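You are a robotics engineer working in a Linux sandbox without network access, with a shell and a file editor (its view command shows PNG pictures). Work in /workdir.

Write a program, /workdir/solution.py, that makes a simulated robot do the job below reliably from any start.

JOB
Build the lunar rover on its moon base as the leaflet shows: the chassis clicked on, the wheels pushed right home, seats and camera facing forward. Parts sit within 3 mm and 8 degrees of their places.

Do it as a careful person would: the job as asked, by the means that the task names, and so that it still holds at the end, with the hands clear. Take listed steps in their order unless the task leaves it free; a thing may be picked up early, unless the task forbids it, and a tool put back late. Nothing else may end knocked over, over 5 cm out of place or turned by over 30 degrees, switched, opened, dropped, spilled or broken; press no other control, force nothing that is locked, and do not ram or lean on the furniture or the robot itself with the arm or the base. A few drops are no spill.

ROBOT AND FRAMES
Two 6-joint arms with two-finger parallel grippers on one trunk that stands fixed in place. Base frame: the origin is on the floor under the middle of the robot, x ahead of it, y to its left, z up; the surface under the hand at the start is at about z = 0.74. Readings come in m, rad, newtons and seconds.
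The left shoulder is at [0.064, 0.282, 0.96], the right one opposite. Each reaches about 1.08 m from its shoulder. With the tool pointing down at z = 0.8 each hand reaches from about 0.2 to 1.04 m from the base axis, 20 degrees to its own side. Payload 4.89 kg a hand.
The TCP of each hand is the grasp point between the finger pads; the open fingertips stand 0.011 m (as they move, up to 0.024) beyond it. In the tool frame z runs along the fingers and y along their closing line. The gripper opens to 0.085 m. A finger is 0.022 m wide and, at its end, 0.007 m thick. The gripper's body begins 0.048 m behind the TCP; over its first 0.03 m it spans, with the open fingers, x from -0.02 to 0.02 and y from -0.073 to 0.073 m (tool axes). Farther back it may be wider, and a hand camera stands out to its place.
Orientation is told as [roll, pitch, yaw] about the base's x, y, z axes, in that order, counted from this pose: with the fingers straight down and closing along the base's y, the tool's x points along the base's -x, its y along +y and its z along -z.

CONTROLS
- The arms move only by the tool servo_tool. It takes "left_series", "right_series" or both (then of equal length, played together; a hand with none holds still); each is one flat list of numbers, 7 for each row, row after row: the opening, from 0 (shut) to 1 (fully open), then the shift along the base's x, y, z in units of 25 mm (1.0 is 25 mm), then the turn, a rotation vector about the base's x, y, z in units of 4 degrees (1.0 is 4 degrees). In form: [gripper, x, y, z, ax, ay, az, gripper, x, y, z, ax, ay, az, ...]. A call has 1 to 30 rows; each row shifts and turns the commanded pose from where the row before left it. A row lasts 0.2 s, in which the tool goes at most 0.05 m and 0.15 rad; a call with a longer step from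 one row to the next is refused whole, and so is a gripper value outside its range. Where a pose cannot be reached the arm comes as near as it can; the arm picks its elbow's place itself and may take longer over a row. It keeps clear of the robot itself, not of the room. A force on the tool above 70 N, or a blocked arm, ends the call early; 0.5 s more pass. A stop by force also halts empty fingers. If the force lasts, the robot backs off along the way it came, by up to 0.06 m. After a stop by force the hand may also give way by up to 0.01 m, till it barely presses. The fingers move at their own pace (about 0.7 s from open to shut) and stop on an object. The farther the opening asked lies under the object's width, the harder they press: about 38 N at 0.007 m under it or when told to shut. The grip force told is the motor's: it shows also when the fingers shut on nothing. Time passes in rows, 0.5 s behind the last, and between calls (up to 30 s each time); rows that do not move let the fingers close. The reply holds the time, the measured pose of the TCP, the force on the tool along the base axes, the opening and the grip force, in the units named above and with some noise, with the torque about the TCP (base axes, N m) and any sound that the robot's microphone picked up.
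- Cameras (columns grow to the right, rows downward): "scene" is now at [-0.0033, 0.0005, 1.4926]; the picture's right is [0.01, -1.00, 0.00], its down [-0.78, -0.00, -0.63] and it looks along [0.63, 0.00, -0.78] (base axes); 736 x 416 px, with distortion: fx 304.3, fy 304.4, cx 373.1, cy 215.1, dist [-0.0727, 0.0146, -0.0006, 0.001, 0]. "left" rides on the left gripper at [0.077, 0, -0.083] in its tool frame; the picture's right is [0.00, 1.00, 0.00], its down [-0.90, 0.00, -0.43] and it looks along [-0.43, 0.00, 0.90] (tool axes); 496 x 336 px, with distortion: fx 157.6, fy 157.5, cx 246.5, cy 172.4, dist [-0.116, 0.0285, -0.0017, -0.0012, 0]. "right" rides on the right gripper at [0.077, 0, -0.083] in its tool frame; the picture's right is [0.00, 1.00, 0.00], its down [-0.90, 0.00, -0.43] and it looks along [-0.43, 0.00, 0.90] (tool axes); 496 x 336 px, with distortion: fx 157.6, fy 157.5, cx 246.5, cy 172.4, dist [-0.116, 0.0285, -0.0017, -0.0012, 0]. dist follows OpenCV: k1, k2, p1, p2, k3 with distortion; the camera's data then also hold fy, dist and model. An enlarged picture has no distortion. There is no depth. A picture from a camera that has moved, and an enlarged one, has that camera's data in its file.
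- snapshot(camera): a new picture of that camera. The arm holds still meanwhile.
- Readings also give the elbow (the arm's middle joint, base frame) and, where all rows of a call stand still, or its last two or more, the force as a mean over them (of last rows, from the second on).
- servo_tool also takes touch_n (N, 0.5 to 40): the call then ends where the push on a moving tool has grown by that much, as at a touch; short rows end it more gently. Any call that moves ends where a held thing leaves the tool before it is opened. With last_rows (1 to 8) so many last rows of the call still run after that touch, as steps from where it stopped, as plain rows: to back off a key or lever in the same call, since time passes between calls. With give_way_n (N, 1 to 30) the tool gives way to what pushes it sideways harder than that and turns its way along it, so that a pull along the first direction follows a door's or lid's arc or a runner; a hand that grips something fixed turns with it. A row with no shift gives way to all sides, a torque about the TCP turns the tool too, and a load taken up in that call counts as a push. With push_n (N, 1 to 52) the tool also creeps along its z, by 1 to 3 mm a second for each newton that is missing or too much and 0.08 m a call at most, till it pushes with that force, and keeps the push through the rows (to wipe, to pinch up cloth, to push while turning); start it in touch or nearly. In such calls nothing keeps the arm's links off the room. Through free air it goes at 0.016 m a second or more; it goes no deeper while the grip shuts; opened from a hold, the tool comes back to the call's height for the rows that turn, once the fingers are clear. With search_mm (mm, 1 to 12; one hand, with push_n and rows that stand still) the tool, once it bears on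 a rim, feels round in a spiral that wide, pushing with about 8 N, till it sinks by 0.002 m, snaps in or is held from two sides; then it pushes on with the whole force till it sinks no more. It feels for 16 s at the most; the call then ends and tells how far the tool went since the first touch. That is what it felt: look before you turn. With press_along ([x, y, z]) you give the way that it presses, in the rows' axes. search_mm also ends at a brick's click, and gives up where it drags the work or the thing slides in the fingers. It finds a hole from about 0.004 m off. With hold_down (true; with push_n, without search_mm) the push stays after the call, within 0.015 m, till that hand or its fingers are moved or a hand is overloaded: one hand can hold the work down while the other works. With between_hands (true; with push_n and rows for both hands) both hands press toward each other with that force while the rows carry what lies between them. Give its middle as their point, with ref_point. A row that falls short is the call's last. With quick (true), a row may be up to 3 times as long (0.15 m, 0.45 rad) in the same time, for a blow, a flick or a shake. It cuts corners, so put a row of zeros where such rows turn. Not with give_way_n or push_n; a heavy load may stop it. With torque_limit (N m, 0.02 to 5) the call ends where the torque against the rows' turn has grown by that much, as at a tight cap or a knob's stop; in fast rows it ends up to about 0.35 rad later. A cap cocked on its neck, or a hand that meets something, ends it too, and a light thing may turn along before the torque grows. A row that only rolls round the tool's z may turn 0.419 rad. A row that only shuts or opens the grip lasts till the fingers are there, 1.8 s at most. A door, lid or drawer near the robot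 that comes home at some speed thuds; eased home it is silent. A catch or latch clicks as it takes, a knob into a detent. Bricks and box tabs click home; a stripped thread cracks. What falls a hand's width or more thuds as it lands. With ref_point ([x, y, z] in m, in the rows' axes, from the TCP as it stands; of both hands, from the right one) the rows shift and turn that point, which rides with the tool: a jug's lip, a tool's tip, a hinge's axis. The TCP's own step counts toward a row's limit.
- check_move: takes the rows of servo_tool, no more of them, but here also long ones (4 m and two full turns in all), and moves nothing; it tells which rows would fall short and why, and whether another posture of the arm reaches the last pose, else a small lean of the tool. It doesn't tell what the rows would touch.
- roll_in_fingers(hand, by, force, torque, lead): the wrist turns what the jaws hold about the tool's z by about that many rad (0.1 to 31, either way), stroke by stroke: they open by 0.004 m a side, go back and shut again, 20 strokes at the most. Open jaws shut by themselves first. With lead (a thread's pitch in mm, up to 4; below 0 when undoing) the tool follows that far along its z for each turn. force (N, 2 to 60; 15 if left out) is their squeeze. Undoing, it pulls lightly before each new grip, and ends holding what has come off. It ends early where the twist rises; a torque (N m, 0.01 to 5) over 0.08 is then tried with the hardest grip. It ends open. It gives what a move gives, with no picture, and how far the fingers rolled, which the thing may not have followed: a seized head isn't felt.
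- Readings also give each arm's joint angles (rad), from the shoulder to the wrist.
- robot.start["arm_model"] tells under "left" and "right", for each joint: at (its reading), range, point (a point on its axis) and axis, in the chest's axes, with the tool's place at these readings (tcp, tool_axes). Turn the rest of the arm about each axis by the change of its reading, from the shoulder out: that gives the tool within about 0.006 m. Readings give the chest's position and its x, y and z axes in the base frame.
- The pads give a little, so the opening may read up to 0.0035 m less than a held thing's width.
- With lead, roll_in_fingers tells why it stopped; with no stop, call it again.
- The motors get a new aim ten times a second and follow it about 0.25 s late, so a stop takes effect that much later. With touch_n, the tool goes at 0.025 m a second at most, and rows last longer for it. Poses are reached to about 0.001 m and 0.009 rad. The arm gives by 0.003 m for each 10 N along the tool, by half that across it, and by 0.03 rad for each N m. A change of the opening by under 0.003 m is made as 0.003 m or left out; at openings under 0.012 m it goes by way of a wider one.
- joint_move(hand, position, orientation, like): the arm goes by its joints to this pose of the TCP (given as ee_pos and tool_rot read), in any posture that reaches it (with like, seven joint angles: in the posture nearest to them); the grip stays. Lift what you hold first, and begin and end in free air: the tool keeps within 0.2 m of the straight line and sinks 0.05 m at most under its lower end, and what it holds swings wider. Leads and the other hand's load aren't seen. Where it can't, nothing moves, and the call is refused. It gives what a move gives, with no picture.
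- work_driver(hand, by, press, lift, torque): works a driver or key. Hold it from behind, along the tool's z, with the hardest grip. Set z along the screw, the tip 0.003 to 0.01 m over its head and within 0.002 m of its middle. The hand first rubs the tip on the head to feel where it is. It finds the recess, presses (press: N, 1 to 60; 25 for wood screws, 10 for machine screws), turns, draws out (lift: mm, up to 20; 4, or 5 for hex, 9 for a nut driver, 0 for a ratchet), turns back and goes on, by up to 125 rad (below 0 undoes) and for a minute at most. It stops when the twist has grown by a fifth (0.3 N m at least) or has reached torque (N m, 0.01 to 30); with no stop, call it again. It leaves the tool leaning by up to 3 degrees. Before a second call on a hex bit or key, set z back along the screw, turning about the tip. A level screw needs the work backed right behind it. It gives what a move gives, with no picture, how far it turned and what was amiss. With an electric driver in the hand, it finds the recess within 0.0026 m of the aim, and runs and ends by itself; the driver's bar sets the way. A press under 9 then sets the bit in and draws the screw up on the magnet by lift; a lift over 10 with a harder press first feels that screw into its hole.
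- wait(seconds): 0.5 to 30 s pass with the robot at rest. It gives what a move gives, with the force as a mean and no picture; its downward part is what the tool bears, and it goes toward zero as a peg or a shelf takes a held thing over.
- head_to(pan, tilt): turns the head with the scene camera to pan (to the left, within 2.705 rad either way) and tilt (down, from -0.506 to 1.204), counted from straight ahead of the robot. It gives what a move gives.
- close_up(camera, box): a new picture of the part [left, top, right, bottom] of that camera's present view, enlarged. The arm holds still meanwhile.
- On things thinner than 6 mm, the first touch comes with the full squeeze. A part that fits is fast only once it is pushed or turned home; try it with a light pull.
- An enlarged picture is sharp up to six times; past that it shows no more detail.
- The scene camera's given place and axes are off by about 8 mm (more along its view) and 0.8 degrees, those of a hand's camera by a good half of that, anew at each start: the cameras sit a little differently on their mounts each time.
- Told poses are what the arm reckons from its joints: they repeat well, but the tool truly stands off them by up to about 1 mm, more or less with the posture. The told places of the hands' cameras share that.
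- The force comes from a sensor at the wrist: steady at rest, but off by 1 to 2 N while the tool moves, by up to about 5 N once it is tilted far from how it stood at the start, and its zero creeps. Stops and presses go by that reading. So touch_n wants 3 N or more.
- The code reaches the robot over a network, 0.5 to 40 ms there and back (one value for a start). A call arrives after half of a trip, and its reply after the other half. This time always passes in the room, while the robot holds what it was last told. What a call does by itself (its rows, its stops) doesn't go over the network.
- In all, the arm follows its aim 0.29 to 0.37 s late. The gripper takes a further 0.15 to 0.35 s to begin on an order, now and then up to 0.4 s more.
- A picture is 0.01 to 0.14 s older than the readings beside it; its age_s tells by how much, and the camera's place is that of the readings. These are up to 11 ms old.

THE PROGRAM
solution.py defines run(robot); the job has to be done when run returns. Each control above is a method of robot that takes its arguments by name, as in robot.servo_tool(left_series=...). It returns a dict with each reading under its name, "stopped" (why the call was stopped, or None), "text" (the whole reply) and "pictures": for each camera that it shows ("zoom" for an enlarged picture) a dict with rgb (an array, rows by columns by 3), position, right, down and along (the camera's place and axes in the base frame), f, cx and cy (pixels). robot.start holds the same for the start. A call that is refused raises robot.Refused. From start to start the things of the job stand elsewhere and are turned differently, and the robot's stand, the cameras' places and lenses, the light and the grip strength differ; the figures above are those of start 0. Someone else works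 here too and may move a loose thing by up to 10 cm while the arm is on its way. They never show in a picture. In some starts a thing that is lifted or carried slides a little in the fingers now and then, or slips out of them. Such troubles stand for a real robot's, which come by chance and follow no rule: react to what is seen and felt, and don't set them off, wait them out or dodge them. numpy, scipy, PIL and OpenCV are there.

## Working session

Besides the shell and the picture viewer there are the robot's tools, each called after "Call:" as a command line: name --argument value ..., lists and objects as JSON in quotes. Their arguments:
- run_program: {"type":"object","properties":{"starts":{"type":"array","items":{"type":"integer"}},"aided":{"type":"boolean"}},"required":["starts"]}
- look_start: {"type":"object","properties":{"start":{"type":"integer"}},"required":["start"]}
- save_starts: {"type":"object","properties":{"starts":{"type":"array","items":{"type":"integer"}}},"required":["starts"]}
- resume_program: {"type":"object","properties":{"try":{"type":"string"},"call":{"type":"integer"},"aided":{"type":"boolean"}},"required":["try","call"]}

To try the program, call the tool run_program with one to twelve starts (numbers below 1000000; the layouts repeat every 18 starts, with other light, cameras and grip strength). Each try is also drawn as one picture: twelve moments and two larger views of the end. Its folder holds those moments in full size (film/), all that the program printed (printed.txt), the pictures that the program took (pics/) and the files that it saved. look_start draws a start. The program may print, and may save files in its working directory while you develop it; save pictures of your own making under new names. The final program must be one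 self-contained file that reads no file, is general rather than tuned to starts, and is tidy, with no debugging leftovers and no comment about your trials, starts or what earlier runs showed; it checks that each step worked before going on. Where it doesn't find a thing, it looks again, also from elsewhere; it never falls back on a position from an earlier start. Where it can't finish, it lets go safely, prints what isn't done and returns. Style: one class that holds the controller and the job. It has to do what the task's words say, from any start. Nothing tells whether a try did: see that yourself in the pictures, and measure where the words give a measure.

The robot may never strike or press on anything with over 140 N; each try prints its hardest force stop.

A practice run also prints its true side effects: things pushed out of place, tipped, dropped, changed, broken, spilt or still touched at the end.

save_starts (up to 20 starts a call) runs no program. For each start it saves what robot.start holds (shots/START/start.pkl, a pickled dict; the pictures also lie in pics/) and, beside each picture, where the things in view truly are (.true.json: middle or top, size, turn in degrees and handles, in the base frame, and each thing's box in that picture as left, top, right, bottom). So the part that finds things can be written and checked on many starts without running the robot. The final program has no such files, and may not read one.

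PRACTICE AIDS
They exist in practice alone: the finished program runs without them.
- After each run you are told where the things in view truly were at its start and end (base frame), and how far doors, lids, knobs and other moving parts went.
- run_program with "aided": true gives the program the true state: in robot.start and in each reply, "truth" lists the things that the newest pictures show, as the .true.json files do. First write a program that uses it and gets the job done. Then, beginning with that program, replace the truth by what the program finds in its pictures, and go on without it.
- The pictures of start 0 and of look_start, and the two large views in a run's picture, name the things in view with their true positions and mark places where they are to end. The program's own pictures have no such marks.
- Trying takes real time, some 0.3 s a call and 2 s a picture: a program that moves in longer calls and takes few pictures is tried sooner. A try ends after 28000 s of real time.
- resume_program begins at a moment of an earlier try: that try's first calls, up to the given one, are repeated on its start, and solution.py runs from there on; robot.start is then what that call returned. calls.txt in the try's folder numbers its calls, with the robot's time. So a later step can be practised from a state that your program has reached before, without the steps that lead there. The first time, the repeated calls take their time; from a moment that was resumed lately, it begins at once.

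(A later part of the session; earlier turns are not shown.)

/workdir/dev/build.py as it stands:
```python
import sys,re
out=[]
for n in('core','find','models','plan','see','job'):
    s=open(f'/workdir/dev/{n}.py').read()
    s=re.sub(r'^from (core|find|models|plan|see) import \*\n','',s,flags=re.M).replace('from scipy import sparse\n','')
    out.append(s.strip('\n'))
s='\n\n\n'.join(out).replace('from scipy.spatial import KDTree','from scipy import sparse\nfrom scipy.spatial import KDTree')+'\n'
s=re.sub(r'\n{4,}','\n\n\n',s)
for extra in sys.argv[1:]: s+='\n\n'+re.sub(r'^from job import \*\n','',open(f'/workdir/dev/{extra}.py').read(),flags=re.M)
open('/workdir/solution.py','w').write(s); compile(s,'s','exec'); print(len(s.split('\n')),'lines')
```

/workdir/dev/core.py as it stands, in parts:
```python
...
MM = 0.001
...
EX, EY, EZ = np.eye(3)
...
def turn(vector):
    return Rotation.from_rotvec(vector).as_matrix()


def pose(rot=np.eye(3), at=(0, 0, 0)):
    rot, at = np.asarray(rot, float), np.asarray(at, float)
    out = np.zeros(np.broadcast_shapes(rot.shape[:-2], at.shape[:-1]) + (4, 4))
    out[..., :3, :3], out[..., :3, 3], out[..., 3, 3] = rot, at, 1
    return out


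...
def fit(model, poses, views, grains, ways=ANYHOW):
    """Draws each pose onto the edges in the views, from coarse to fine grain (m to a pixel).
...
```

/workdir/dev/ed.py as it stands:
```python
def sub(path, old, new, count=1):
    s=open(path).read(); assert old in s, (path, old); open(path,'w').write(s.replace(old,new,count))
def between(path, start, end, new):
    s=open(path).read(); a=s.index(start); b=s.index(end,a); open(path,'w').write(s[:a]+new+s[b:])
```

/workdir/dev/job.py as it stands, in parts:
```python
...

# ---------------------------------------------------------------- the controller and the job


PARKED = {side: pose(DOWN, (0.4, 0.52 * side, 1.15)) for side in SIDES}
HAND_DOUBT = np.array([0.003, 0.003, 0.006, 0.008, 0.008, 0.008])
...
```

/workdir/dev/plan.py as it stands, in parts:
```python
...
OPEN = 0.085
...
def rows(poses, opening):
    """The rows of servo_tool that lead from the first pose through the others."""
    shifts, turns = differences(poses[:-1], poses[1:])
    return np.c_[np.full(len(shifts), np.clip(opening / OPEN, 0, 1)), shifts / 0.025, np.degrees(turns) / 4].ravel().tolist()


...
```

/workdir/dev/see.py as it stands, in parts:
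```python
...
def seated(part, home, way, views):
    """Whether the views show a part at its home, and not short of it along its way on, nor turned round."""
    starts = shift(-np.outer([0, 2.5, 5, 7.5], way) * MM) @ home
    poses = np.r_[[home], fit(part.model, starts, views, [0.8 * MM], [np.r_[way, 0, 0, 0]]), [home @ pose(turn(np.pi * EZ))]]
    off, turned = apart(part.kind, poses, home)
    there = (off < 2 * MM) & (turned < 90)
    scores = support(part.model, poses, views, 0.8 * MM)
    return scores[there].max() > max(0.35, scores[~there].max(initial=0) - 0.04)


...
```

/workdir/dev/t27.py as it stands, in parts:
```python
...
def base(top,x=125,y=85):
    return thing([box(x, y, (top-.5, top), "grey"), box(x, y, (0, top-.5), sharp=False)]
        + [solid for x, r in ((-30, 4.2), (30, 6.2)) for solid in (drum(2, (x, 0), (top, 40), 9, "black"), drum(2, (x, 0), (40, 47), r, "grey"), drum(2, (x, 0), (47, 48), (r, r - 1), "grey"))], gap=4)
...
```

```bash
cd /workdir/dev; mkdir -p old/v033; cp core.py find.py models.py plan.py see.py job.py debug.py old/v033/; cat core.py
```

```text
import collections
import contextlib
import functools
import itertools
from types import SimpleNamespace as Record

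import cv2
import numpy as np
from scipy.spatial import KDTree
from scipy.spatial.transform import Rotation

MM = 0.001
TABLE, MAT, WALLS = 0.74, 0.008, 0.76
EX, EY, EZ = np.eye(3)
SIDES = (-1, 1)
ANYHOW = np.eye(6)
LEVEL = ANYHOW[[0, 1, 5]]


# ---------------------------------------------------------------- poses

def unit(v):
    return v / (np.linalg.norm(v, axis=-1, keepdims=True) + 1e-12)


def turn(vector):
    return Rotation.from_rotvec(vector).as_matrix()


def pose(rot=np.eye(3), at=(0, 0, 0)):
    rot, at = np.asarray(rot, float), np.asarray(at, float)
    out = np.zeros(np.broadcast_shapes(rot.shape[:-2], at.shape[:-1]) + (4, 4))
    out[..., :3, :3], out[..., :3, 3], out[..., 3, 3] = rot, at, 1
    return out


def shift(*at):
    return pose(at=at if len(at) == 3 else at[0])


def inv(p):
    return np.linalg.inv(p)


def carry(p, points):
    """The points, given in the frame of the pose(s) p, in the outer frame."""
    return points @ np.swapaxes(p[..., :3, :3], -1, -2) + p[..., None, :3, 3]


def angle(a, b):
    return np.degrees(np.arccos(np.clip(np.sum(unit(a) * unit(b), -1), -1, 1)))


# ---------------------------------------------------------------- shapes (given in mm)

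def box(x, y, z, paint="", bevel=0.0, sharp=True):
    """A block; a single figure reaches to both sides. Only a sharp solid's edges are looked for."""
    span = np.array([(-s, s) if np.isscalar(s) else sorted(s) for s in (x, y, z)]) * MM
    return Record(form="box", span=span, paint=paint, bevel=bevel * MM, sharp=sharp)


def drum(axis, centre, span, radius, paint="", sharp=True):
    """A cylinder or cone along an axis; centre holds its other two coordinates."""
    foot = np.insert(np.array(centre, float), axis, 0) * MM
    return Record(form="drum", axis=axis, foot=foot, span=np.array(span) * MM,
                  radius=np.resize(radius, 2) * MM, paint=paint, sharp=sharp)


def border(polygon, normal):
    """The printed lines round a polygon on a face with this normal."""
    return [(a, b, normal) for a, b in zip(polygon, np.roll(polygon, -1, 0))]


def frame(x, y, z, normal):
    return border([(-x, -y, z), (x, -y, z), (x, y, z), (-x, y, z)], normal)


def cell(x, y, half_x, half_y, z):
    """The middles of the four borders of a printed cell."""
    return ([((x + side * half_x, y - 1, z), (x + side * half_x, y + 1, z), EZ) for side in SIDES]
            + [((x - 1, y + side * half_y, z), (x + 1, y + side * half_y, z), EZ) for side in SIDES])


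def circle(z, radius):
    t = np.linspace(0, 2 * np.pi, round(2 * radius), endpoint=False)
    radius /= np.cos(t[1] / 2)
    return border(np.c_[radius * np.cos(t), radius * np.sin(t), np.full_like(t, z)], EZ if z > 0 else -EZ)


def steps(a, b, gap):
    """The middles of the equal pieces, about gap long, of the way from a to b."""
    count = max(1, round(np.linalg.norm(np.subtract(b, a)) / gap))
    return a + np.multiply.outer((np.arange(count) + 0.5) / count, np.subtract(b, a))


def flat_grid(half_x, half_y, gap):
    return np.array(list(itertools.product(steps(-half_x, half_x, gap), steps(-half_y, half_y, gap), [0])))


def ring(solid, count):
    """Radial and tangent directions round a drum."""
    u, v = np.roll(np.eye(3), -solid.axis - 1, 0)[:2]
    t = (np.arange(count)[:, None] + 0.5) * 2 * np.pi / count
    return u * np.cos(t) + v * np.sin(t), v * np.cos(t) - u * np.sin(t)


def planes(solid):
    """Outward normals and offsets of the planes that bound a solid."""
    if solid.form == "box":
        return np.r_[-np.eye(3), np.eye(3)], np.r_[-solid.span[:, 0], solid.span[:, 1]]
    along, radial = np.eye(3)[solid.axis], ring(solid, 12)[0]
    side = unit(radial - along * np.diff(solid.radius) / np.diff(solid.span))
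    rim = solid.foot + along * solid.span[0] + radial * solid.radius[0]
    return np.r_[side, [-along, along]], np.r_[np.sum(side * rim, 1), -solid.span[0], solid.span[1]]


def corners(solid):
    if solid.form == "box":
        return np.array(list(itertools.product(*solid.span)))
    along, radial = np.eye(3)[solid.axis], ring(solid, 12)[0]
    return np.concatenate([solid.foot + along * h + radial * r for h, r in zip(solid.span, solid.radius)])


def solid_edges(solid, gap):
    """Rows of: point, tangent, the two faces' normals, rounding radius, side (for a drum's limbs)."""
    if solid.form == "box":
        inner = solid.span + [solid.bevel, -solid.bevel]
        for k, i, j in itertools.product(range(3), (0, 1), (0, 1)):
            a, b = (k + 1) % 3, (k + 2) % 3
            ends = np.zeros((2, 3))
            ends[:, k], ends[:, a], ends[:, b] = inner[k], inner[a, i], inner[b, j]
            for p in steps(*ends, gap):
                yield *p, *np.eye(3)[k], *np.eye(3)[a] * (2 * i - 1), *np.eye(3)[b] * (2 * j - 1), solid.bevel, 0
        return
    along = np.eye(3)[solid.axis]
    slope = (np.diff(solid.radius) / np.diff(solid.span))[0]
    for i in (0, 1):
        for radial, tangent in zip(*ring(solid, max(8, round(2 * np.pi * solid.radius[i] / gap)))):
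            p = solid.foot + along * solid.span[i] + radial * solid.radius[i]
            yield *p, *tangent, *along * (2 * i - 1), *unit(radial - along * slope), 0, 0
    if abs(slope) < 0.3:
        for h, side in itertools.product(steps(*solid.span, gap), (-1, 1)):
            yield *(solid.foot + along * h), *along, *np.zeros(6), np.interp(h, solid.span, solid.radius), side


def solid_skin(solid, gap):
    """Rows of: a point of the surface, its normal."""
    if solid.form == "box":
        for k, i in itertools.product(range(3), (0, 1)):
            grid = [solid.span[a, i:i + 1] if a == k else steps(*solid.span[a], gap) for a in range(3)]
            for p in itertools.product(*grid):
                yield *p, *np.eye(3)[k] * (2 * i - 1)
        return
    along = np.eye(3)[solid.axis]
    slope = (np.diff(solid.radius) / np.diff(solid.span))[0]
    rings = [(h, np.interp(h, solid.span, solid.radius), None) for h in steps(*solid.span, gap / np.hypot(1, slope))]
    rings += [(solid.span[i], r, along * (2 * i - 1)) for i in (0, 1) for r in steps(0, solid.radius[i], gap)]
    for h, r, normal in rings:
        for radial in ring(solid, max(3, round(2 * np.pi * r / gap)))[0]:
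            yield *(solid.foot + along * h + radial * r), *(unit(radial - along * slope) if normal is None else normal)


def inside(hulls, points, margin=0.0):
    return np.any([(points @ n.T < d + margin).all(-1) for n, d in hulls], 0)


def shape(solids, lines=(), gap=2.0):
    """A thing's model: its solids, and samples of its edges and its surface.

    lines are printed borders: (start, end, the face's normal).
    """
    gap *= MM
    hulls = [planes(s) for s in solids]
    edges, owner, skin, paint = [], [], [], []
    for k, solid in enumerate(solids):
        others = [h for h in hulls if h is not hulls[k]] or [(np.zeros((1, 3)), np.full(1, -1.0))]
        rows = np.array(list(solid_edges(solid, gap)))
        corner = rows[:, :3] + (rows[:, 6:9] + rows[:, 9:12]) * rows[:, 12:13]
        first, second = rows[:, 6:9] * 0.3 * MM, rows[:, 9:12] * 0.3 * MM
        a, b, both = (inside(others, corner + d) for d in (first - second, second - first, first + second))
        rows = rows[((rows[:, 13] != 0) | ~((a & b) | ((a | b) & ~both))) & solid.sharp]
        edges += list(rows)
        owner += [k] * len(rows)
        rows = np.array(list(solid_skin(solid, 2 * gap)))
        rows = rows[~inside(others, rows[:, :3] + rows[:, 3:] * 0.3 * MM)]
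        skin += list(rows)
        paint += [solid.paint] * len(rows)
    for start, end, normal in lines:
        for p in steps(np.multiply(start, MM), np.multiply(end, MM), gap):
            edges.append((*p, *unit(np.subtract(end, start)), *normal, *normal, 0, 0))
            owner.append(-1)
    edges, skin = np.array(edges), np.array(skin)
    points = np.r_[skin[:, :3], edges[edges[:, 13] == 0, :3]]
    middle = (points.min(0) + points.max(0)) / 2
    plain = (KDTree(edges[:, :3]).query(skin[:, :3])[0] > 2.5 * MM) & (np.array(paint) != "gold")
    return Record(solids=solids, hulls=hulls, round=all(solid.form == "drum" for solid in solids),
                  point=edges[:, :3], tangent=edges[:, 3:6], face_a=edges[:, 6:9], face_b=edges[:, 9:12],
                  rounding=edges[:, 12], limb=edges[:, 13], owner=np.array(owner),
                  skin=skin[:, :3], skin_normal=skin[:, 3:], skin_paint=np.array(paint), plain=plain, points=points,
                  middle=middle, size=np.linalg.norm(points - middle, axis=1).mean(), grain=0.55 * gap)


def thing(solids, lines=(), gap=2.0, fine_lines=()):
    """A model with a rougher one for searching."""
    return Record(**vars(shape(solids, [*lines, *fine_lines], gap)), rough=shape(solids, lines, 2 * gap))


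def shaded(hulls, points, eye, margin, owner=None):
    """Which points have one of the solids, grown by margin, between them and the eye."""
    hidden = np.zeros(points.shape[:-1], bool)
    for k, (normal, offset) in enumerate(hulls):
        here, there = (np.float32(ends) @ np.float32(normal.T) - np.float32(offset + margin) for ends in (points, eye))
        t = here / (here - there + 1e-12)
        enter = np.where(here > 0, np.where(there > 0, 2, t), 0).max(-1)
        leave = np.where(there > 0, t, 1).min(-1)
        hidden = hidden | (enter < leave) & (True if owner is None else owner != k)
    return hidden


def outline(model, eye):
    """The edge samples as seen from the eye(s) (model's frame): their places, and weights (0: unseen)."""
    eye = eye[..., None, :]
    sight = unit(eye - model.point)
    a, b = np.sum(model.face_a * sight, -1), np.sum(model.face_b * sight, -1)
    middle = unit(model.face_a + model.face_b)
    side = unit(np.cross(model.tangent, sight))
    side *= np.where(model.limb != 0, model.limb, np.sign(np.sum(side * middle, -1)))[..., None]
    contour = a * b <= 0
    points = model.point + model.rounding[:, None] * np.where(contour[..., None], side, middle)
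    crease = 0.5 * np.clip((np.minimum(a, b) - 0.08) / 0.15, 0, 1)
    weight = np.where(contour, 1.0, crease) * np.sqrt(1.001 - np.sum(model.tangent * sight, -1) ** 2)
    return points, weight * ~shaded(model.hulls, points, eye, -0.25 * MM, model.owner)


# ---------------------------------------------------------------- pictures

def as_view(picture, mount=np.eye(4)):
    """An undistorted picture with its camera's pose, as told and as corrected by the mount."""
    u, _, vt = np.linalg.svd(np.array([picture[k] for k in ("right", "down", "along")], float).T)
    told = pose(u @ vt, picture["position"])
    return Record(rgb=picture["rgb"], f=picture["f"], centre=np.array([picture["cx"], picture["cy"]]),
                  told=told, camera=told @ mount, levels={}, screens=[])


def project(view, points):
    q = (points - view.camera[:3, 3]) @ view.camera[:3, :3]
    return q[..., :2] / np.maximum(q[..., 2:], 0.01) * view.f + view.centre, q


def sample(image, uv):
    flat = uv.reshape(-1, 2).astype(np.float32)
    rows = np.resize(flat, (-(-len(flat) // 1024), 1024, 2))
    out = cv2.remap(image, rows, None, cv2.INTER_LINEAR).reshape((-1,) + image.shape[2:])
    return out[:len(flat)].reshape(uv.shape[:-1] + image.shape[2:])


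def level(view, point, grain):
    """The view at about this many metres to a pixel at the point, with its gradients' tensor."""
    native = project(view, point)[1][2] / view.f
    scale = 2 ** (max(0, round(2 * np.log2(max(grain / native, 0.1)))) / 2)
    if scale not in view.levels:
        image = cv2.resize(view.rgb, None, fx=1 / scale, fy=1 / scale, interpolation=cv2.INTER_AREA)
        tensor = np.zeros((*image.shape[:2], 4), np.float32)
        for colour in cv2.split(image):
            smooth = cv2.GaussianBlur(np.float32(colour), (0, 0), 0.9 if scale == 1 else 0.6)
            gx, gy = (cv2.Scharr(smooth, cv2.CV_32F, dx, 1 - dx) / 32 for dx in (1, 0))
            for k, (a, b) in enumerate(((gx, gx), (gx, gy), (gy, gy), (smooth, 1))):
                tensor[..., k] += a * b / 3
        view.levels[scale] = Record(image=image, tensor=tensor, f=view.f / scale,
                                    centre=(view.centre + 0.5) / scale - 0.5, stack=[])
    return Record(**vars(view.levels[scale]), camera=view.camera, screens=view.screens)


def edge_strength(tensor, normal):
    """The gradient across an edge with this normal, and how surely (0 to 1) such an edge is there."""
    nx, ny = normal[..., 0], normal[..., 1]
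    across = np.maximum(tensor[..., 0] * nx * nx + 2 * tensor[..., 1] * nx * ny + tensor[..., 2] * ny * ny, 0)
    aligned = across / (tensor[..., 0] + tensor[..., 2] + 1e-3)
    floor = (0.9 + 0.018 * tensor[..., 3]) ** 2
    return np.sqrt(across), across / (across + floor) * aligned ** 4


def in_picture(view, uv):
    return ((uv > 3) & (uv < np.array(view.tensor.shape[1::-1]) - 4)).all(-1)


def unscreened(view, points):
    """Which of the points no other known thing hides."""
    free = np.ones(points.shape[:-1], bool)
    for model, at in view.screens:
        back = inv(at)
        free &= ~shaded(model.hulls, carry(back, points), carry(back, view.camera[None, :3, 3]), 1.2 * MM)
    return free


def edge_pixels(model, poses, points, view):
    """The edge samples' pixels, their places in the camera's frame, and the edges' normals in the picture."""
    uv, q = project(view, points)
    tangent = model.tangent @ np.swapaxes(poses[:, :3, :3], 1, 2) @ view.camera[:3, :3]
    along = unit(tangent[..., :2] * q[..., 2:] - q[..., :2] * tangent[..., 2:])
    return uv, q, np.stack([-along[..., 1], along[..., 0]], -1)


def match_edges(model, poses, view, reach):
    """For the model at each pose, looks for the picture's edges within reach pixels of its own.

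    Gives for each sample: the miss (pixels), how sure it is, the sample's weight, its place, and
    the miss's gradient by that place.
    """
    eye = view.camera[:3, 3]
    points, weight = outline(model, carry(inv(poses), eye[None])[:, 0])
    points = carry(poses, points)
    uv, q, normal = edge_pixels(model, poses, points, view)
    weight = weight * in_picture(view, uv) * unscreened(view, points)
    seen = weight > 0
    offsets = np.arange(-np.ceil(reach) - 1, np.ceil(reach) + 2)
    miss, sure = np.zeros(weight.shape), np.zeros(weight.shape)
    if seen.any():
        n = normal[seen][:, None]
        slope, strength = edge_strength(sample(view.tensor, uv[seen][:, None] + offsets[:, None] * n), n)
        before, here, after = slope[:, :-2], slope[:, 1:-1], slope[:, 2:]
        peak = (here >= before) & (here > after)
        where = offsets[1:-1] + peak * 0.5 * (after - before) / np.maximum(2 * here - before - after, 1e-6)
        strength = strength[:, 1:-1] * peak
        liking = strength * np.sqrt(here / (here.max(1, keepdims=True) + 1e-6)) * np.exp(-(where / reach) ** 2)
        best = np.arange(len(here)), liking.argmax(1)
        miss[seen], sure[seen] = where[best], strength[best]
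    inward = -np.sum(normal * q[..., :2], -1, keepdims=True) / q[..., 2:]
    gradient = np.concatenate([normal, inward], -1) * (view.f / q[..., 2:]) @ view.camera[:3, :3].T
    return Record(miss=miss, sure=sure, weight=weight, points=points, gradient=gradient, uv=uv)


def trust(found, reach):
    return found.weight * found.sure / (1 + (found.miss / (0.35 * reach)) ** 2) ** 2


def fit(model, poses, views, grains, ways=ANYHOW):
    """Draws each pose onto the edges in the views, from coarse to fine grain (m to a pixel).

    ways holds the moves that it may make, each as a shift and a turn about its middle. Round things don't spin.
    """
    poses = np.array(poses, float).reshape(-1, 4, 4)
    ways = np.array(ways) / np.repeat([1, model.size], 3)
    for grain in grains:
        levels = [level(v, carry(poses, model.middle[None]).mean((0, 1)), grain) for v in views]
        for reach in (5, 3.5, 2.5):
            pivot = carry(poses, model.middle[None])
            found = [match_edges(model, poses, v, reach) for v in levels]
            f = Record(**{k: np.concatenate([getattr(m, k) for m in found], 1) for k in vars(found[0])})
            rows = np.concatenate([f.gradient, np.cross(f.points - pivot, f.gradient)], -1) @ ways.T
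            damping, miss = 0.05 * np.mean(f.gradient ** 2) * np.eye(len(ways)), f.miss
            for spread in (2.0, 1.0, 1.0):
                weighted = np.swapaxes(rows * trust(f, reach * spread)[..., None], 1, 2)
                amounts = np.linalg.solve(weighted @ rows + damping, weighted @ miss[..., None])
                f.miss = miss - (rows @ amounts)[..., 0]
            step, axis = amounts[..., 0] @ ways, poses[:, :3, 2] * model.round
            step[:, 3:] -= axis * np.sum(axis * step[:, 3:], 1, keepdims=True)
            poses = shift(pivot[:, 0] + step[:, :3]) @ pose(turn(step[:, 3:])) @ shift(-pivot[:, 0]) @ poses
    return poses


def support(model, poses, views, grain):
    """For each pose, the share of its visible edges that the views show in their place."""
    poses = np.reshape(poses, (-1, 4, 4))
    hits = total = 0
    for view in views:
        f = match_edges(model, poses, level(view, carry(poses, model.middle[None]).mean((0, 1)), grain), 2.0)
        hits = hits + np.sum(f.weight * np.minimum(1, 1.3 * f.sure) * np.exp(-(f.miss / 1.3) ** 2), 1)
        total = total + f.weight.sum(1)
    return hits / (total + 1)


def mosaic(pictures):
    """One view from overlapping enlargements that one camera took from one place."""
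    f = np.median([p["f"] for p in pictures])
    corners = np.array([(np.array([(0, 0), p["rgb"].shape[1::-1]]) - (p["cx"], p["cy"])) * f / p["f"]
                        for p in pictures])
    centre = -corners[:, 0].min(0)
    size = tuple(int(n) for n in corners[:, 1].max(0) + centre)
    total, weights = np.zeros(size[::-1] + (3,), np.float32), np.zeros(size[::-1] + (1,), np.float32)
    for p in pictures:
        k = f / p["f"]
        warp = np.array([[k, 0, centre[0] - k * p["cx"]], [0, k, centre[1] - k * p["cy"]]])
        ramps = [np.minimum(np.arange(n), np.arange(n)[::-1]) ** 2 for n in p["rgb"].shape[:2]]
        weight = cv2.warpAffine(np.outer(*ramps).astype(np.float32), warp, size)[..., None]
        total += cv2.warpAffine(p["rgb"], warp, size, flags=cv2.INTER_CUBIC, borderMode=cv2.BORDER_REPLICATE) * weight
        weights += weight
    rgb = np.round(total / np.maximum(weights, 1e-6)).astype(np.uint8)
    return dict(pictures[0], rgb=rgb, f=f, cx=centre[0], cy=centre[1])


def calibrate(views, things, grains, doubt):
    """Finds how the views' camera sits on its mount, together with the things' poses.

    things holds (model, pose, ways); doubt is the mount's expected error (3 shifts, 3 turns).
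    The views are corrected in place; gives the mount and the poses.
    """
    mount, poses = inv(views[0].told) @ views[0].camera, [at for _, at, _ in things]
    for grain, reach in itertools.product(grains, (5, 3.5, 2.5)):
        count = 6 + 6 * len(things)
        stiff, pull = np.zeros((count, count)), np.zeros(count)
        for view, (k, (model, _, ways)) in itertools.product(views, enumerate(things)):
            f = match_edges(model, poses[k][None], level(view, poses[k][:3, 3], grain), reach)
            gradient, points, axes = f.gradient[0], f.points[0], view.camera[:3, :3]
            rows = np.zeros((len(points), count))
            rows[:, :6] = -np.c_[gradient @ axes, np.cross(points - view.camera[:3, 3], gradient) @ axes]
            rows[:, 6 * k + 6:6 * k + 12] = np.c_[gradient, np.cross(points - poses[k][:3, 3], gradient)] * ways.sum(0)
            weighted = rows.T * trust(f, 1.5 * reach)[0] / 4
            stiff, pull = stiff + weighted @ rows, pull + weighted @ f.miss[0]
        prior = 1 / np.square(doubt)
        pull[:6] -= prior * np.r_[mount[:3, 3], Rotation.from_matrix(mount[:3, :3]).as_rotvec()]
        step = np.linalg.solve(stiff + np.diag(np.r_[prior, np.full(count - 6, 1e3)]), pull).reshape(-1, 6)
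        mount = mount @ pose(turn(step[0, 3:]), step[0, :3])
        poses = [pose(turn(s[3:]) @ at[:3, :3], at[:3, 3] + s[:3]) for s, at in zip(step[1:], poses)]
        for view in views:
            view.camera = view.told @ mount
    return mount, poses
```

```bash
cd /workdir/dev; cat find.py; python build.py; awk 'length>120{print FILENAME": "FNR": "length}' ../solution.py; python -m pyflakes ../solution.py 2>&1 | head
```

```text
from core import *
from scipy import sparse

# For each paint: stretches of tint (log red/green, log blue/green), each with its range of brightness.
PAINTS = dict(
    mat=[((-0.17, 0.15), (-0.28, 0.23), (50, 200)), ((-0.22, 0.18), (-0.5, 0.4), (1, 60))],
    wood=[((0.08, -0.27), (0.29, -0.47), (20, 260))],
    navy=[((-0.3, 0.4), (-0.65, 0.6), (10, 170)), ((-0.06, 0.26), (-0.3, 0.7), (25, 200))],
    black=[((-0.1, 0.08), (0.1, -0.12), (1, 85))],
    grey=[((-0.07, 0.05), (0.07, -0.11), (35, 240))],
    white=[((-0.05, 0.03), (0.07, -0.11), (65, 260))],
    gold=[((0.05, -0.6), (0.45, -1.8), (15, 260))],
    orange=[((0.45, -0.25), (0.9, -0.6), (20, 260)), ((0.7, -0.2), (0.95, -1.1), (20, 150))],
    red=[((0.5, -0.05), (1.2, -0.25), (20, 260))],
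)
CHANNELS = ["", *PAINTS]


def tints(image):
    """Each pixel's tint, freed of the camera's colour cast where the mat shows it, and its brightness."""
    red, green, blue = (cv2.GaussianBlur(np.float32(colour), (0, 0), 0.7) + 3 for colour in cv2.split(image))
    u, v, light = np.log(red / green), np.log(blue / green), (red + green + blue) / 3 - 2
    lit_mat = (np.hypot(u + 0.23, v - 0.19) < 0.14) & (light > 70)
    if lit_mat.mean() > 0.04:
        u, v = u - np.median(u[lit_mat]) - 0.23, v - np.median(v[lit_mat]) + 0.19
    return u, v, light


def paint_maps(u, v, light):
    """For each paint, how well (0 to 1) each pixel speaks for a thing of that paint; under "", for any thing."""
    spread = 0.055 + 1.5 / light
    like = {}
    for paint, stretches in PAINTS.items():
        for (u0, v0), (u1, v1), (dim, bright) in stretches:
            du, dv = u1 - u0, v1 - v0
            t = np.clip(((u - u0) * du + (v - v0) * dv) / (du * du + dv * dv), 0, 1)
            off = ((u - u0 - t * du) ** 2 + (v - v0 - t * dv) ** 2) / spread ** 2
            off += (np.log(np.clip(light, dim, bright) / light) / 0.2) ** 2
            like[paint] = np.maximum(like.get(paint, 0), np.exp(-off / 2))
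    ground = np.maximum(like["mat"], like["wood"])
    thing = np.max([like[p] for p in like if p not in ("mat", "wood")], 0) + 0.03
    maps = {p: (0.7 * like[p] + 0.3 * thing) / (ground + thing) for p in like}
    return maps | {"": thing / (ground + thing), "mat": like["mat"] / (ground + thing)}


def cues(seen):
    """A level's maps (0 to 255), stacked: edges in eight directions, then the paints."""
    if not seen.stack:
        stack, colours = np.zeros((8 + len(CHANNELS), *seen.image.shape[:2]), np.uint8), tints(seen.image)
        for k, t in enumerate(np.arange(8) * np.pi / 8):
            sureness = edge_strength(seen.tensor, np.float32([np.cos(t), np.sin(t)]))[1]
            stack[k] = 255 * np.minimum(cv2.GaussianBlur(sureness, (0, 0), 0.9), 1)
        for top in range(0, len(seen.image), 64):
            paints = paint_maps(*(layer[top:top + 64] for layer in colours))
            stack[8:, top:top + 64] = [255 * paints[paint] for paint in CHANNELS]
        seen.stack.append(stack)
    return seen.stack[0]


def hit_plane(view, uv, height):
    """Where the rays through these pixels meet the level plane(s)."""
    ray = np.concatenate([(uv - view.centre) / view.f, np.ones_like(uv[..., :1])], -1) @ view.camera[:3, :3].T
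    eye = view.camera[:3, 3]
    return eye + ray * ((height - eye[2]) / np.minimum(ray[..., 2], -1e-3))[..., None]


def skin_samples(model, poses, view):
    """The surface samples' pixels, the channels of their paints, and their weights (0: unseen)."""
    eye = carry(inv(poses), view.camera[None, :3, 3])
    facing = np.sum(unit(eye - model.skin) * model.skin_normal, -1)
    weight = np.where(facing > 0.2, facing, 0) * ~shaded(model.hulls, model.skin + model.skin_normal * 0.3 * MM, eye, 0)
    channel = 8 + np.array([CHANNELS.index(p) for p in model.skin_paint])
    points = carry(poses, model.skin)
    return points, np.broadcast_to(channel, weight.shape), weight * (model.skin_paint != "")


def search(model, turns, view, point, radius, floor, keep):
    """The poses that suit the view best, among those of these turns that rest on the floor near the point."""
    seen = level(view, point, model.grain)
    rough = model.rough
    height = floor - ((rough.points - model.middle) @ turns[:, 2].T).min(0)
    centre = project(seen, point)[0]

    def standing(uv):
        return pose(turns, hit_plane(seen, uv, height) - turns @ model.middle)

    poses = standing(centre)
    points, weight = outline(rough, carry(inv(poses), seen.camera[None, :3, 3])[:, 0])
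    uv, _, normal = edge_pixels(rough, poses, carry(poses, points), seen)
    channel = np.round(np.arctan2(normal[..., 1], normal[..., 0]) * 8 / np.pi).astype(int) % 8
    skin, skin_channel, skin_weight = skin_samples(rough, poses, seen)
    uv = np.round(np.concatenate([uv, project(seen, skin)[0]], 1)).astype(int)
    channel = np.c_[channel, skin_channel]
    weight = np.concatenate([share * w / (w.sum(1, keepdims=True) + 1)
                             for share, w in ((0.65, weight), (0.35, skin_weight))], 1)
    reach = int(radius * seen.f / project(seen, point)[1][2]) + 1
    stack = cues(seen)
    rows = np.nonzero(weight)[0]
    uv, channel, weight = uv[weight > 0], channel[weight > 0], weight[weight > 0]
    low, high = uv.min(0) - reach, uv.max(0) + reach + 1
    xs, ys = (np.clip(np.arange(low[k], high[k]), 0, stack.shape[2 - k] - 1) for k in (0, 1))
    patches = np.lib.stride_tricks.sliding_window_view(stack[:, ys[:, None], xs], (2 * reach + 1,) * 2, (1, 2))
    cells, columns = np.unique(np.ravel_multi_index((channel, *(uv - low - reach).T[::-1]), patches.shape[:3]),
                               return_inverse=True)
    table = sparse.csr_matrix((weight.astype(np.float32), (rows, columns)), (len(turns), len(cells)))
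    cells = np.unravel_index(cells, patches.shape[:3])
    scores = np.hstack([table @ patches[..., line, :][cells] for line in range(2 * reach + 1)])
    offsets = np.stack(np.unravel_index(scores.argmax(1), patches.shape[3:])[::-1], -1) - reach
    best = np.argsort(-scores.max(1))[:keep]
    return standing(centre + offsets)[best]


def merit(model, poses, views, grain):
    """How well (0 to 1) each pose suits the views: edges and paints are there, faces are plain, and enough shows."""
    poses = np.reshape(poses, (-1, 4, 4))
    sums = np.zeros((6, len(poses)))
    for view in views:
        seen = level(view, carry(poses, model.middle[None]).mean((0, 1)), model.grain)
        points, channel, facing = skin_samples(model, poses, seen)
        uv = project(seen, points)[0]
        weight = facing * in_picture(seen, uv) * unscreened(seen, points)
        x, y = np.moveaxis(np.round(uv).astype(int) * (weight > 0)[..., None], -1, 0)
        plain = weight * model.plain
        paint, clutter = cues(seen)[channel, y, x] / 255, cues(seen)[:8, y, x].max(0) / 255
        sums += np.sum([weight * paint, weight, plain * clutter, plain, weight, facing], 2)
    painted, cluttered, shown = sums[::2] / (sums[1::2] + 1)
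    return (0.7 * support(model, poses, views, grain) + 0.3 * painted - 0.25 * (cluttered - 0.2)
            - 0.8 * np.maximum(0.45 - shown, 0))


def disc(radius):
    return cv2.getStructuringElement(cv2.MORPH_ELLIPSE, (2 * int(radius) + 1,) * 2)


def table_edge(view, mat):
    """How far the table reaches before the mat's middle; the mat's y points away from the robot."""
    depths = np.arange(0.17, 0.34, 0.002)
    grid = np.array([[(x, -depth, -0.008) for x in np.linspace(-0.4, 0.4, 40)] for depth in depths])
    light = np.log(sample(view.rgb, project(view, carry(mat, grid))[0]).mean(2) + 20)
    drop = np.median(light[:-3] - light[3:], 1)
    return depths[np.argmax(drop > 0.6 * drop.max()) + 2]


def woodwork(view, mat):
    """The points of the mat on which wooden pegs and cradles stand."""
    seen = level(view, mat[:3, 3], 2 * MM)
    grid = carry(mat, flat_grid(0.38, 0.14, 3 * MM))
    return grid[sample(cues(seen)[8 + CHANNELS.index("wood")], project(seen, grid)[0]) > 110]


def spots(model, view, floor, region):
    """The points within the region that show a patch of about the model's size and paint, the likeliest first."""
    middle = hit_plane(view, np.array(view.rgb.shape[1::-1]) / 2, floor)
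    seen = level(view, middle, 2 * min(model.grain, 2 * MM))
    things, own = cues(seen)[[8, 8 + CHANNELS.index(model.solids[0].paint)]] / np.float32(255)
    size = model.size * seen.f / project(seen, middle)[1][2]
    taken = cv2.morphologyEx(np.uint8(cv2.GaussianBlur(things, (0, 0), 2) > 0.4), cv2.MORPH_OPEN, disc(2 * size))
    for other, at in view.screens:
        for solid in other.solids:
            cv2.fillConvexPoly(taken, cv2.convexHull(project(seen, carry(at, corners(solid)))[0].astype(np.int32)), 1)
    table = cv2.fillConvexPoly(np.zeros_like(taken), cv2.convexHull(project(seen, region)[0].astype(np.int32)), 1)
    free = table > cv2.dilate(taken, disc(2))
    response = cv2.GaussianBlur(own * free, (0, 0), 0.5 * size) - 0.3 * cv2.GaussianBlur(things * free, (0, 0), 1.5 * size)
    peaks = np.argwhere((response == cv2.dilate(response, disc(0.7 * size))) & (response > 0.03))
    peaks = peaks[np.argsort(-response[tuple(peaks.T)])]
    return hit_plane(seen, peaks[:, ::-1], floor + model.middle[2])


def postures(ups, yaw_step, yaw_range=360):
    """The turns that point each of these directions of a model upward, at every yaw."""
    ups = unit(np.array(ups, float) + [0, 1e-6, 0])
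    tips = turn(unit(np.cross(ups, EZ)) * np.radians(angle(ups, EZ))[:, None])
    yaws = turn(np.outer(np.radians(np.arange(0, yaw_range, yaw_step)), EZ))
    return (yaws @ tips[:, None]).reshape(-1, 3, 3)
1778 lines
../solution.py: 580: 123
../solution.py: 777: 125
../solution.py: 1114: 125
python3.13: No module named pyflakes
```

```bash
cd /workdir/dev; cat > /tmp/e.py <<'E'
from ed import *
sub('find.py','''    response = cv2.GaussianBlur(own * free, (0, 0), 0.5 * size) - 0.3 * cv2.GaussianBlur(things * free, (0, 0), 1.5 * size)
''','''    response = cv2.GaussianBlur(own * free, (0, 0), 0.5 * size)
    response -= 0.3 * cv2.GaussianBlur(things * free, (0, 0), 1.5 * size)
''')
sub('plan.py','''    return np.c_[np.full(len(shifts), np.clip(opening / OPEN, 0, 1)), shifts / 0.025, np.degrees(turns) / 4].ravel().tolist()
''','''    openings = np.full(len(shifts), np.clip(opening / OPEN, 0, 1))
    return np.c_[openings, shifts / 0.025, np.degrees(turns) / 4].ravel().tolist()
''')
sub('see.py','''    poses = np.r_[[home], fit(part.model, starts, views, [0.8 * MM], [np.r_[way, 0, 0, 0]]), [home @ pose(turn(np.pi * EZ))]]
''','''    slid = fit(part.model, starts, views, [0.8 * MM], [np.r_[way, 0, 0, 0]])
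    poses = np.r_[[home], slid, [home @ pose(turn(np.pi * EZ))]]
''')
sub('find.py','# For each paint:','# ---------------------------------------------------------------- searching a picture\n\n# For each paint:')
sub('core.py','import collections\n','''"""Builds the lunar rover on its moon base.

The kit's parts are known by their shapes and paints. The head's camera finds them, the hands' cameras place them
closely, and each is gripped gently, pushed home by feel and looked at again before the next one is taken.
Poses are 4 x 4 matrices in the robot's base frame, in metres; most functions also take stacks of them.
"""
import collections
''')
sub('job.py','''# ---------------------------------------------------------------- the controller and the job


''','''# ---------------------------------------------------------------- the controller and the job

''')
E
PYTHONPATH=. python /tmp/e.py; python build.py; awk 'length>120{print FILENAME": "FNR": "length}' ../solution.py; cat > /tmp/u.py <<'E'
import ast,re,collections
s=open('/workdir/solution.py').read(); t=ast.parse(s)
names=[]
for n in ast.walk(t):
    if isinstance(n,(ast.FunctionDef,ast.ClassDef)): names.append(n.name)
for n in t.body:
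    if isinstance(n,ast.Assign):
        for x in ast.walk(n.targets[0]):
            if isinstance(x,ast.Name): names.append(x.id)
    if isinstance(n,(ast.Import,ast.ImportFrom)): names+=[a.asname or a.name for a in n.names]
print('unused',[n for n in names if len(re.findall(r'\b'+n+r'\b',s))<2], 'dups',[n for n,c in collections.Counter(names).items() if c>1])
for f in ast.walk(t):
    if isinstance(f,ast.FunctionDef):
        st={x.id for x in ast.walk(f) if isinstance(x,ast.Name) and isinstance(x.ctx,ast.Store)}|{a.arg for a in f.args.args}
        ld={x.id for x in ast.walk(f) if isinstance(x,ast.Name) and isinstance(x.ctx,ast.Load)}
        if st-ld-{'_','self'}: print(f.name,st-ld-{'_','self'})
E
python /tmp/u.py; grep -n "#" ../solution.py; grep -n "print\|open(" ../solution.py
```

```text
1788 lines
unused ['__init__'] dups ['run', 'SAME']
27:# ---------------------------------------------------------------- poses
61:# ---------------------------------------------------------------- shapes (given in mm)
242:# ---------------------------------------------------------------- pictures
427:# ---------------------------------------------------------------- searching a picture
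429:# For each paint: stretches of tint (log red/green, log blue/green), each with its range of brightness.
603:# ---------------------------------------------------------------- the kit (mm; +x is the rover's rear)
669:# The merit at which a part counts as seen from afar; those that a smaller one could be taken for come first.
676:# The patches by which each part may be pinched: the closing axis, and the box between the pads.
690:# The turns that leave each part the same.
718:# ---------------------------------------------------------------- the hand and the arm
790:# ---------------------------------------------------------------- clearances and grasps
998:# ---------------------------------------------------------------- finding the kit's things
1159:# ---------------------------------------------------------------- the controller and the job
1192:    # ------------------------------------------------------------ what is known
1231:    # ------------------------------------------------------------ moving
1308:    # ------------------------------------------------------------ looking
1556:    # ------------------------------------------------------------ handling
1685:    # ------------------------------------------------------------ the job
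77:    """The printed lines round a polygon on a face with this normal."""
86:    """The middles of the four borders of a printed cell."""
177:    lines are printed borders: (start, end, the face's normal).
1774:                print("Setback:", trouble)
1783:        print("Not done: " + ", ".join(undone) if undone else "The rover is built.")
```

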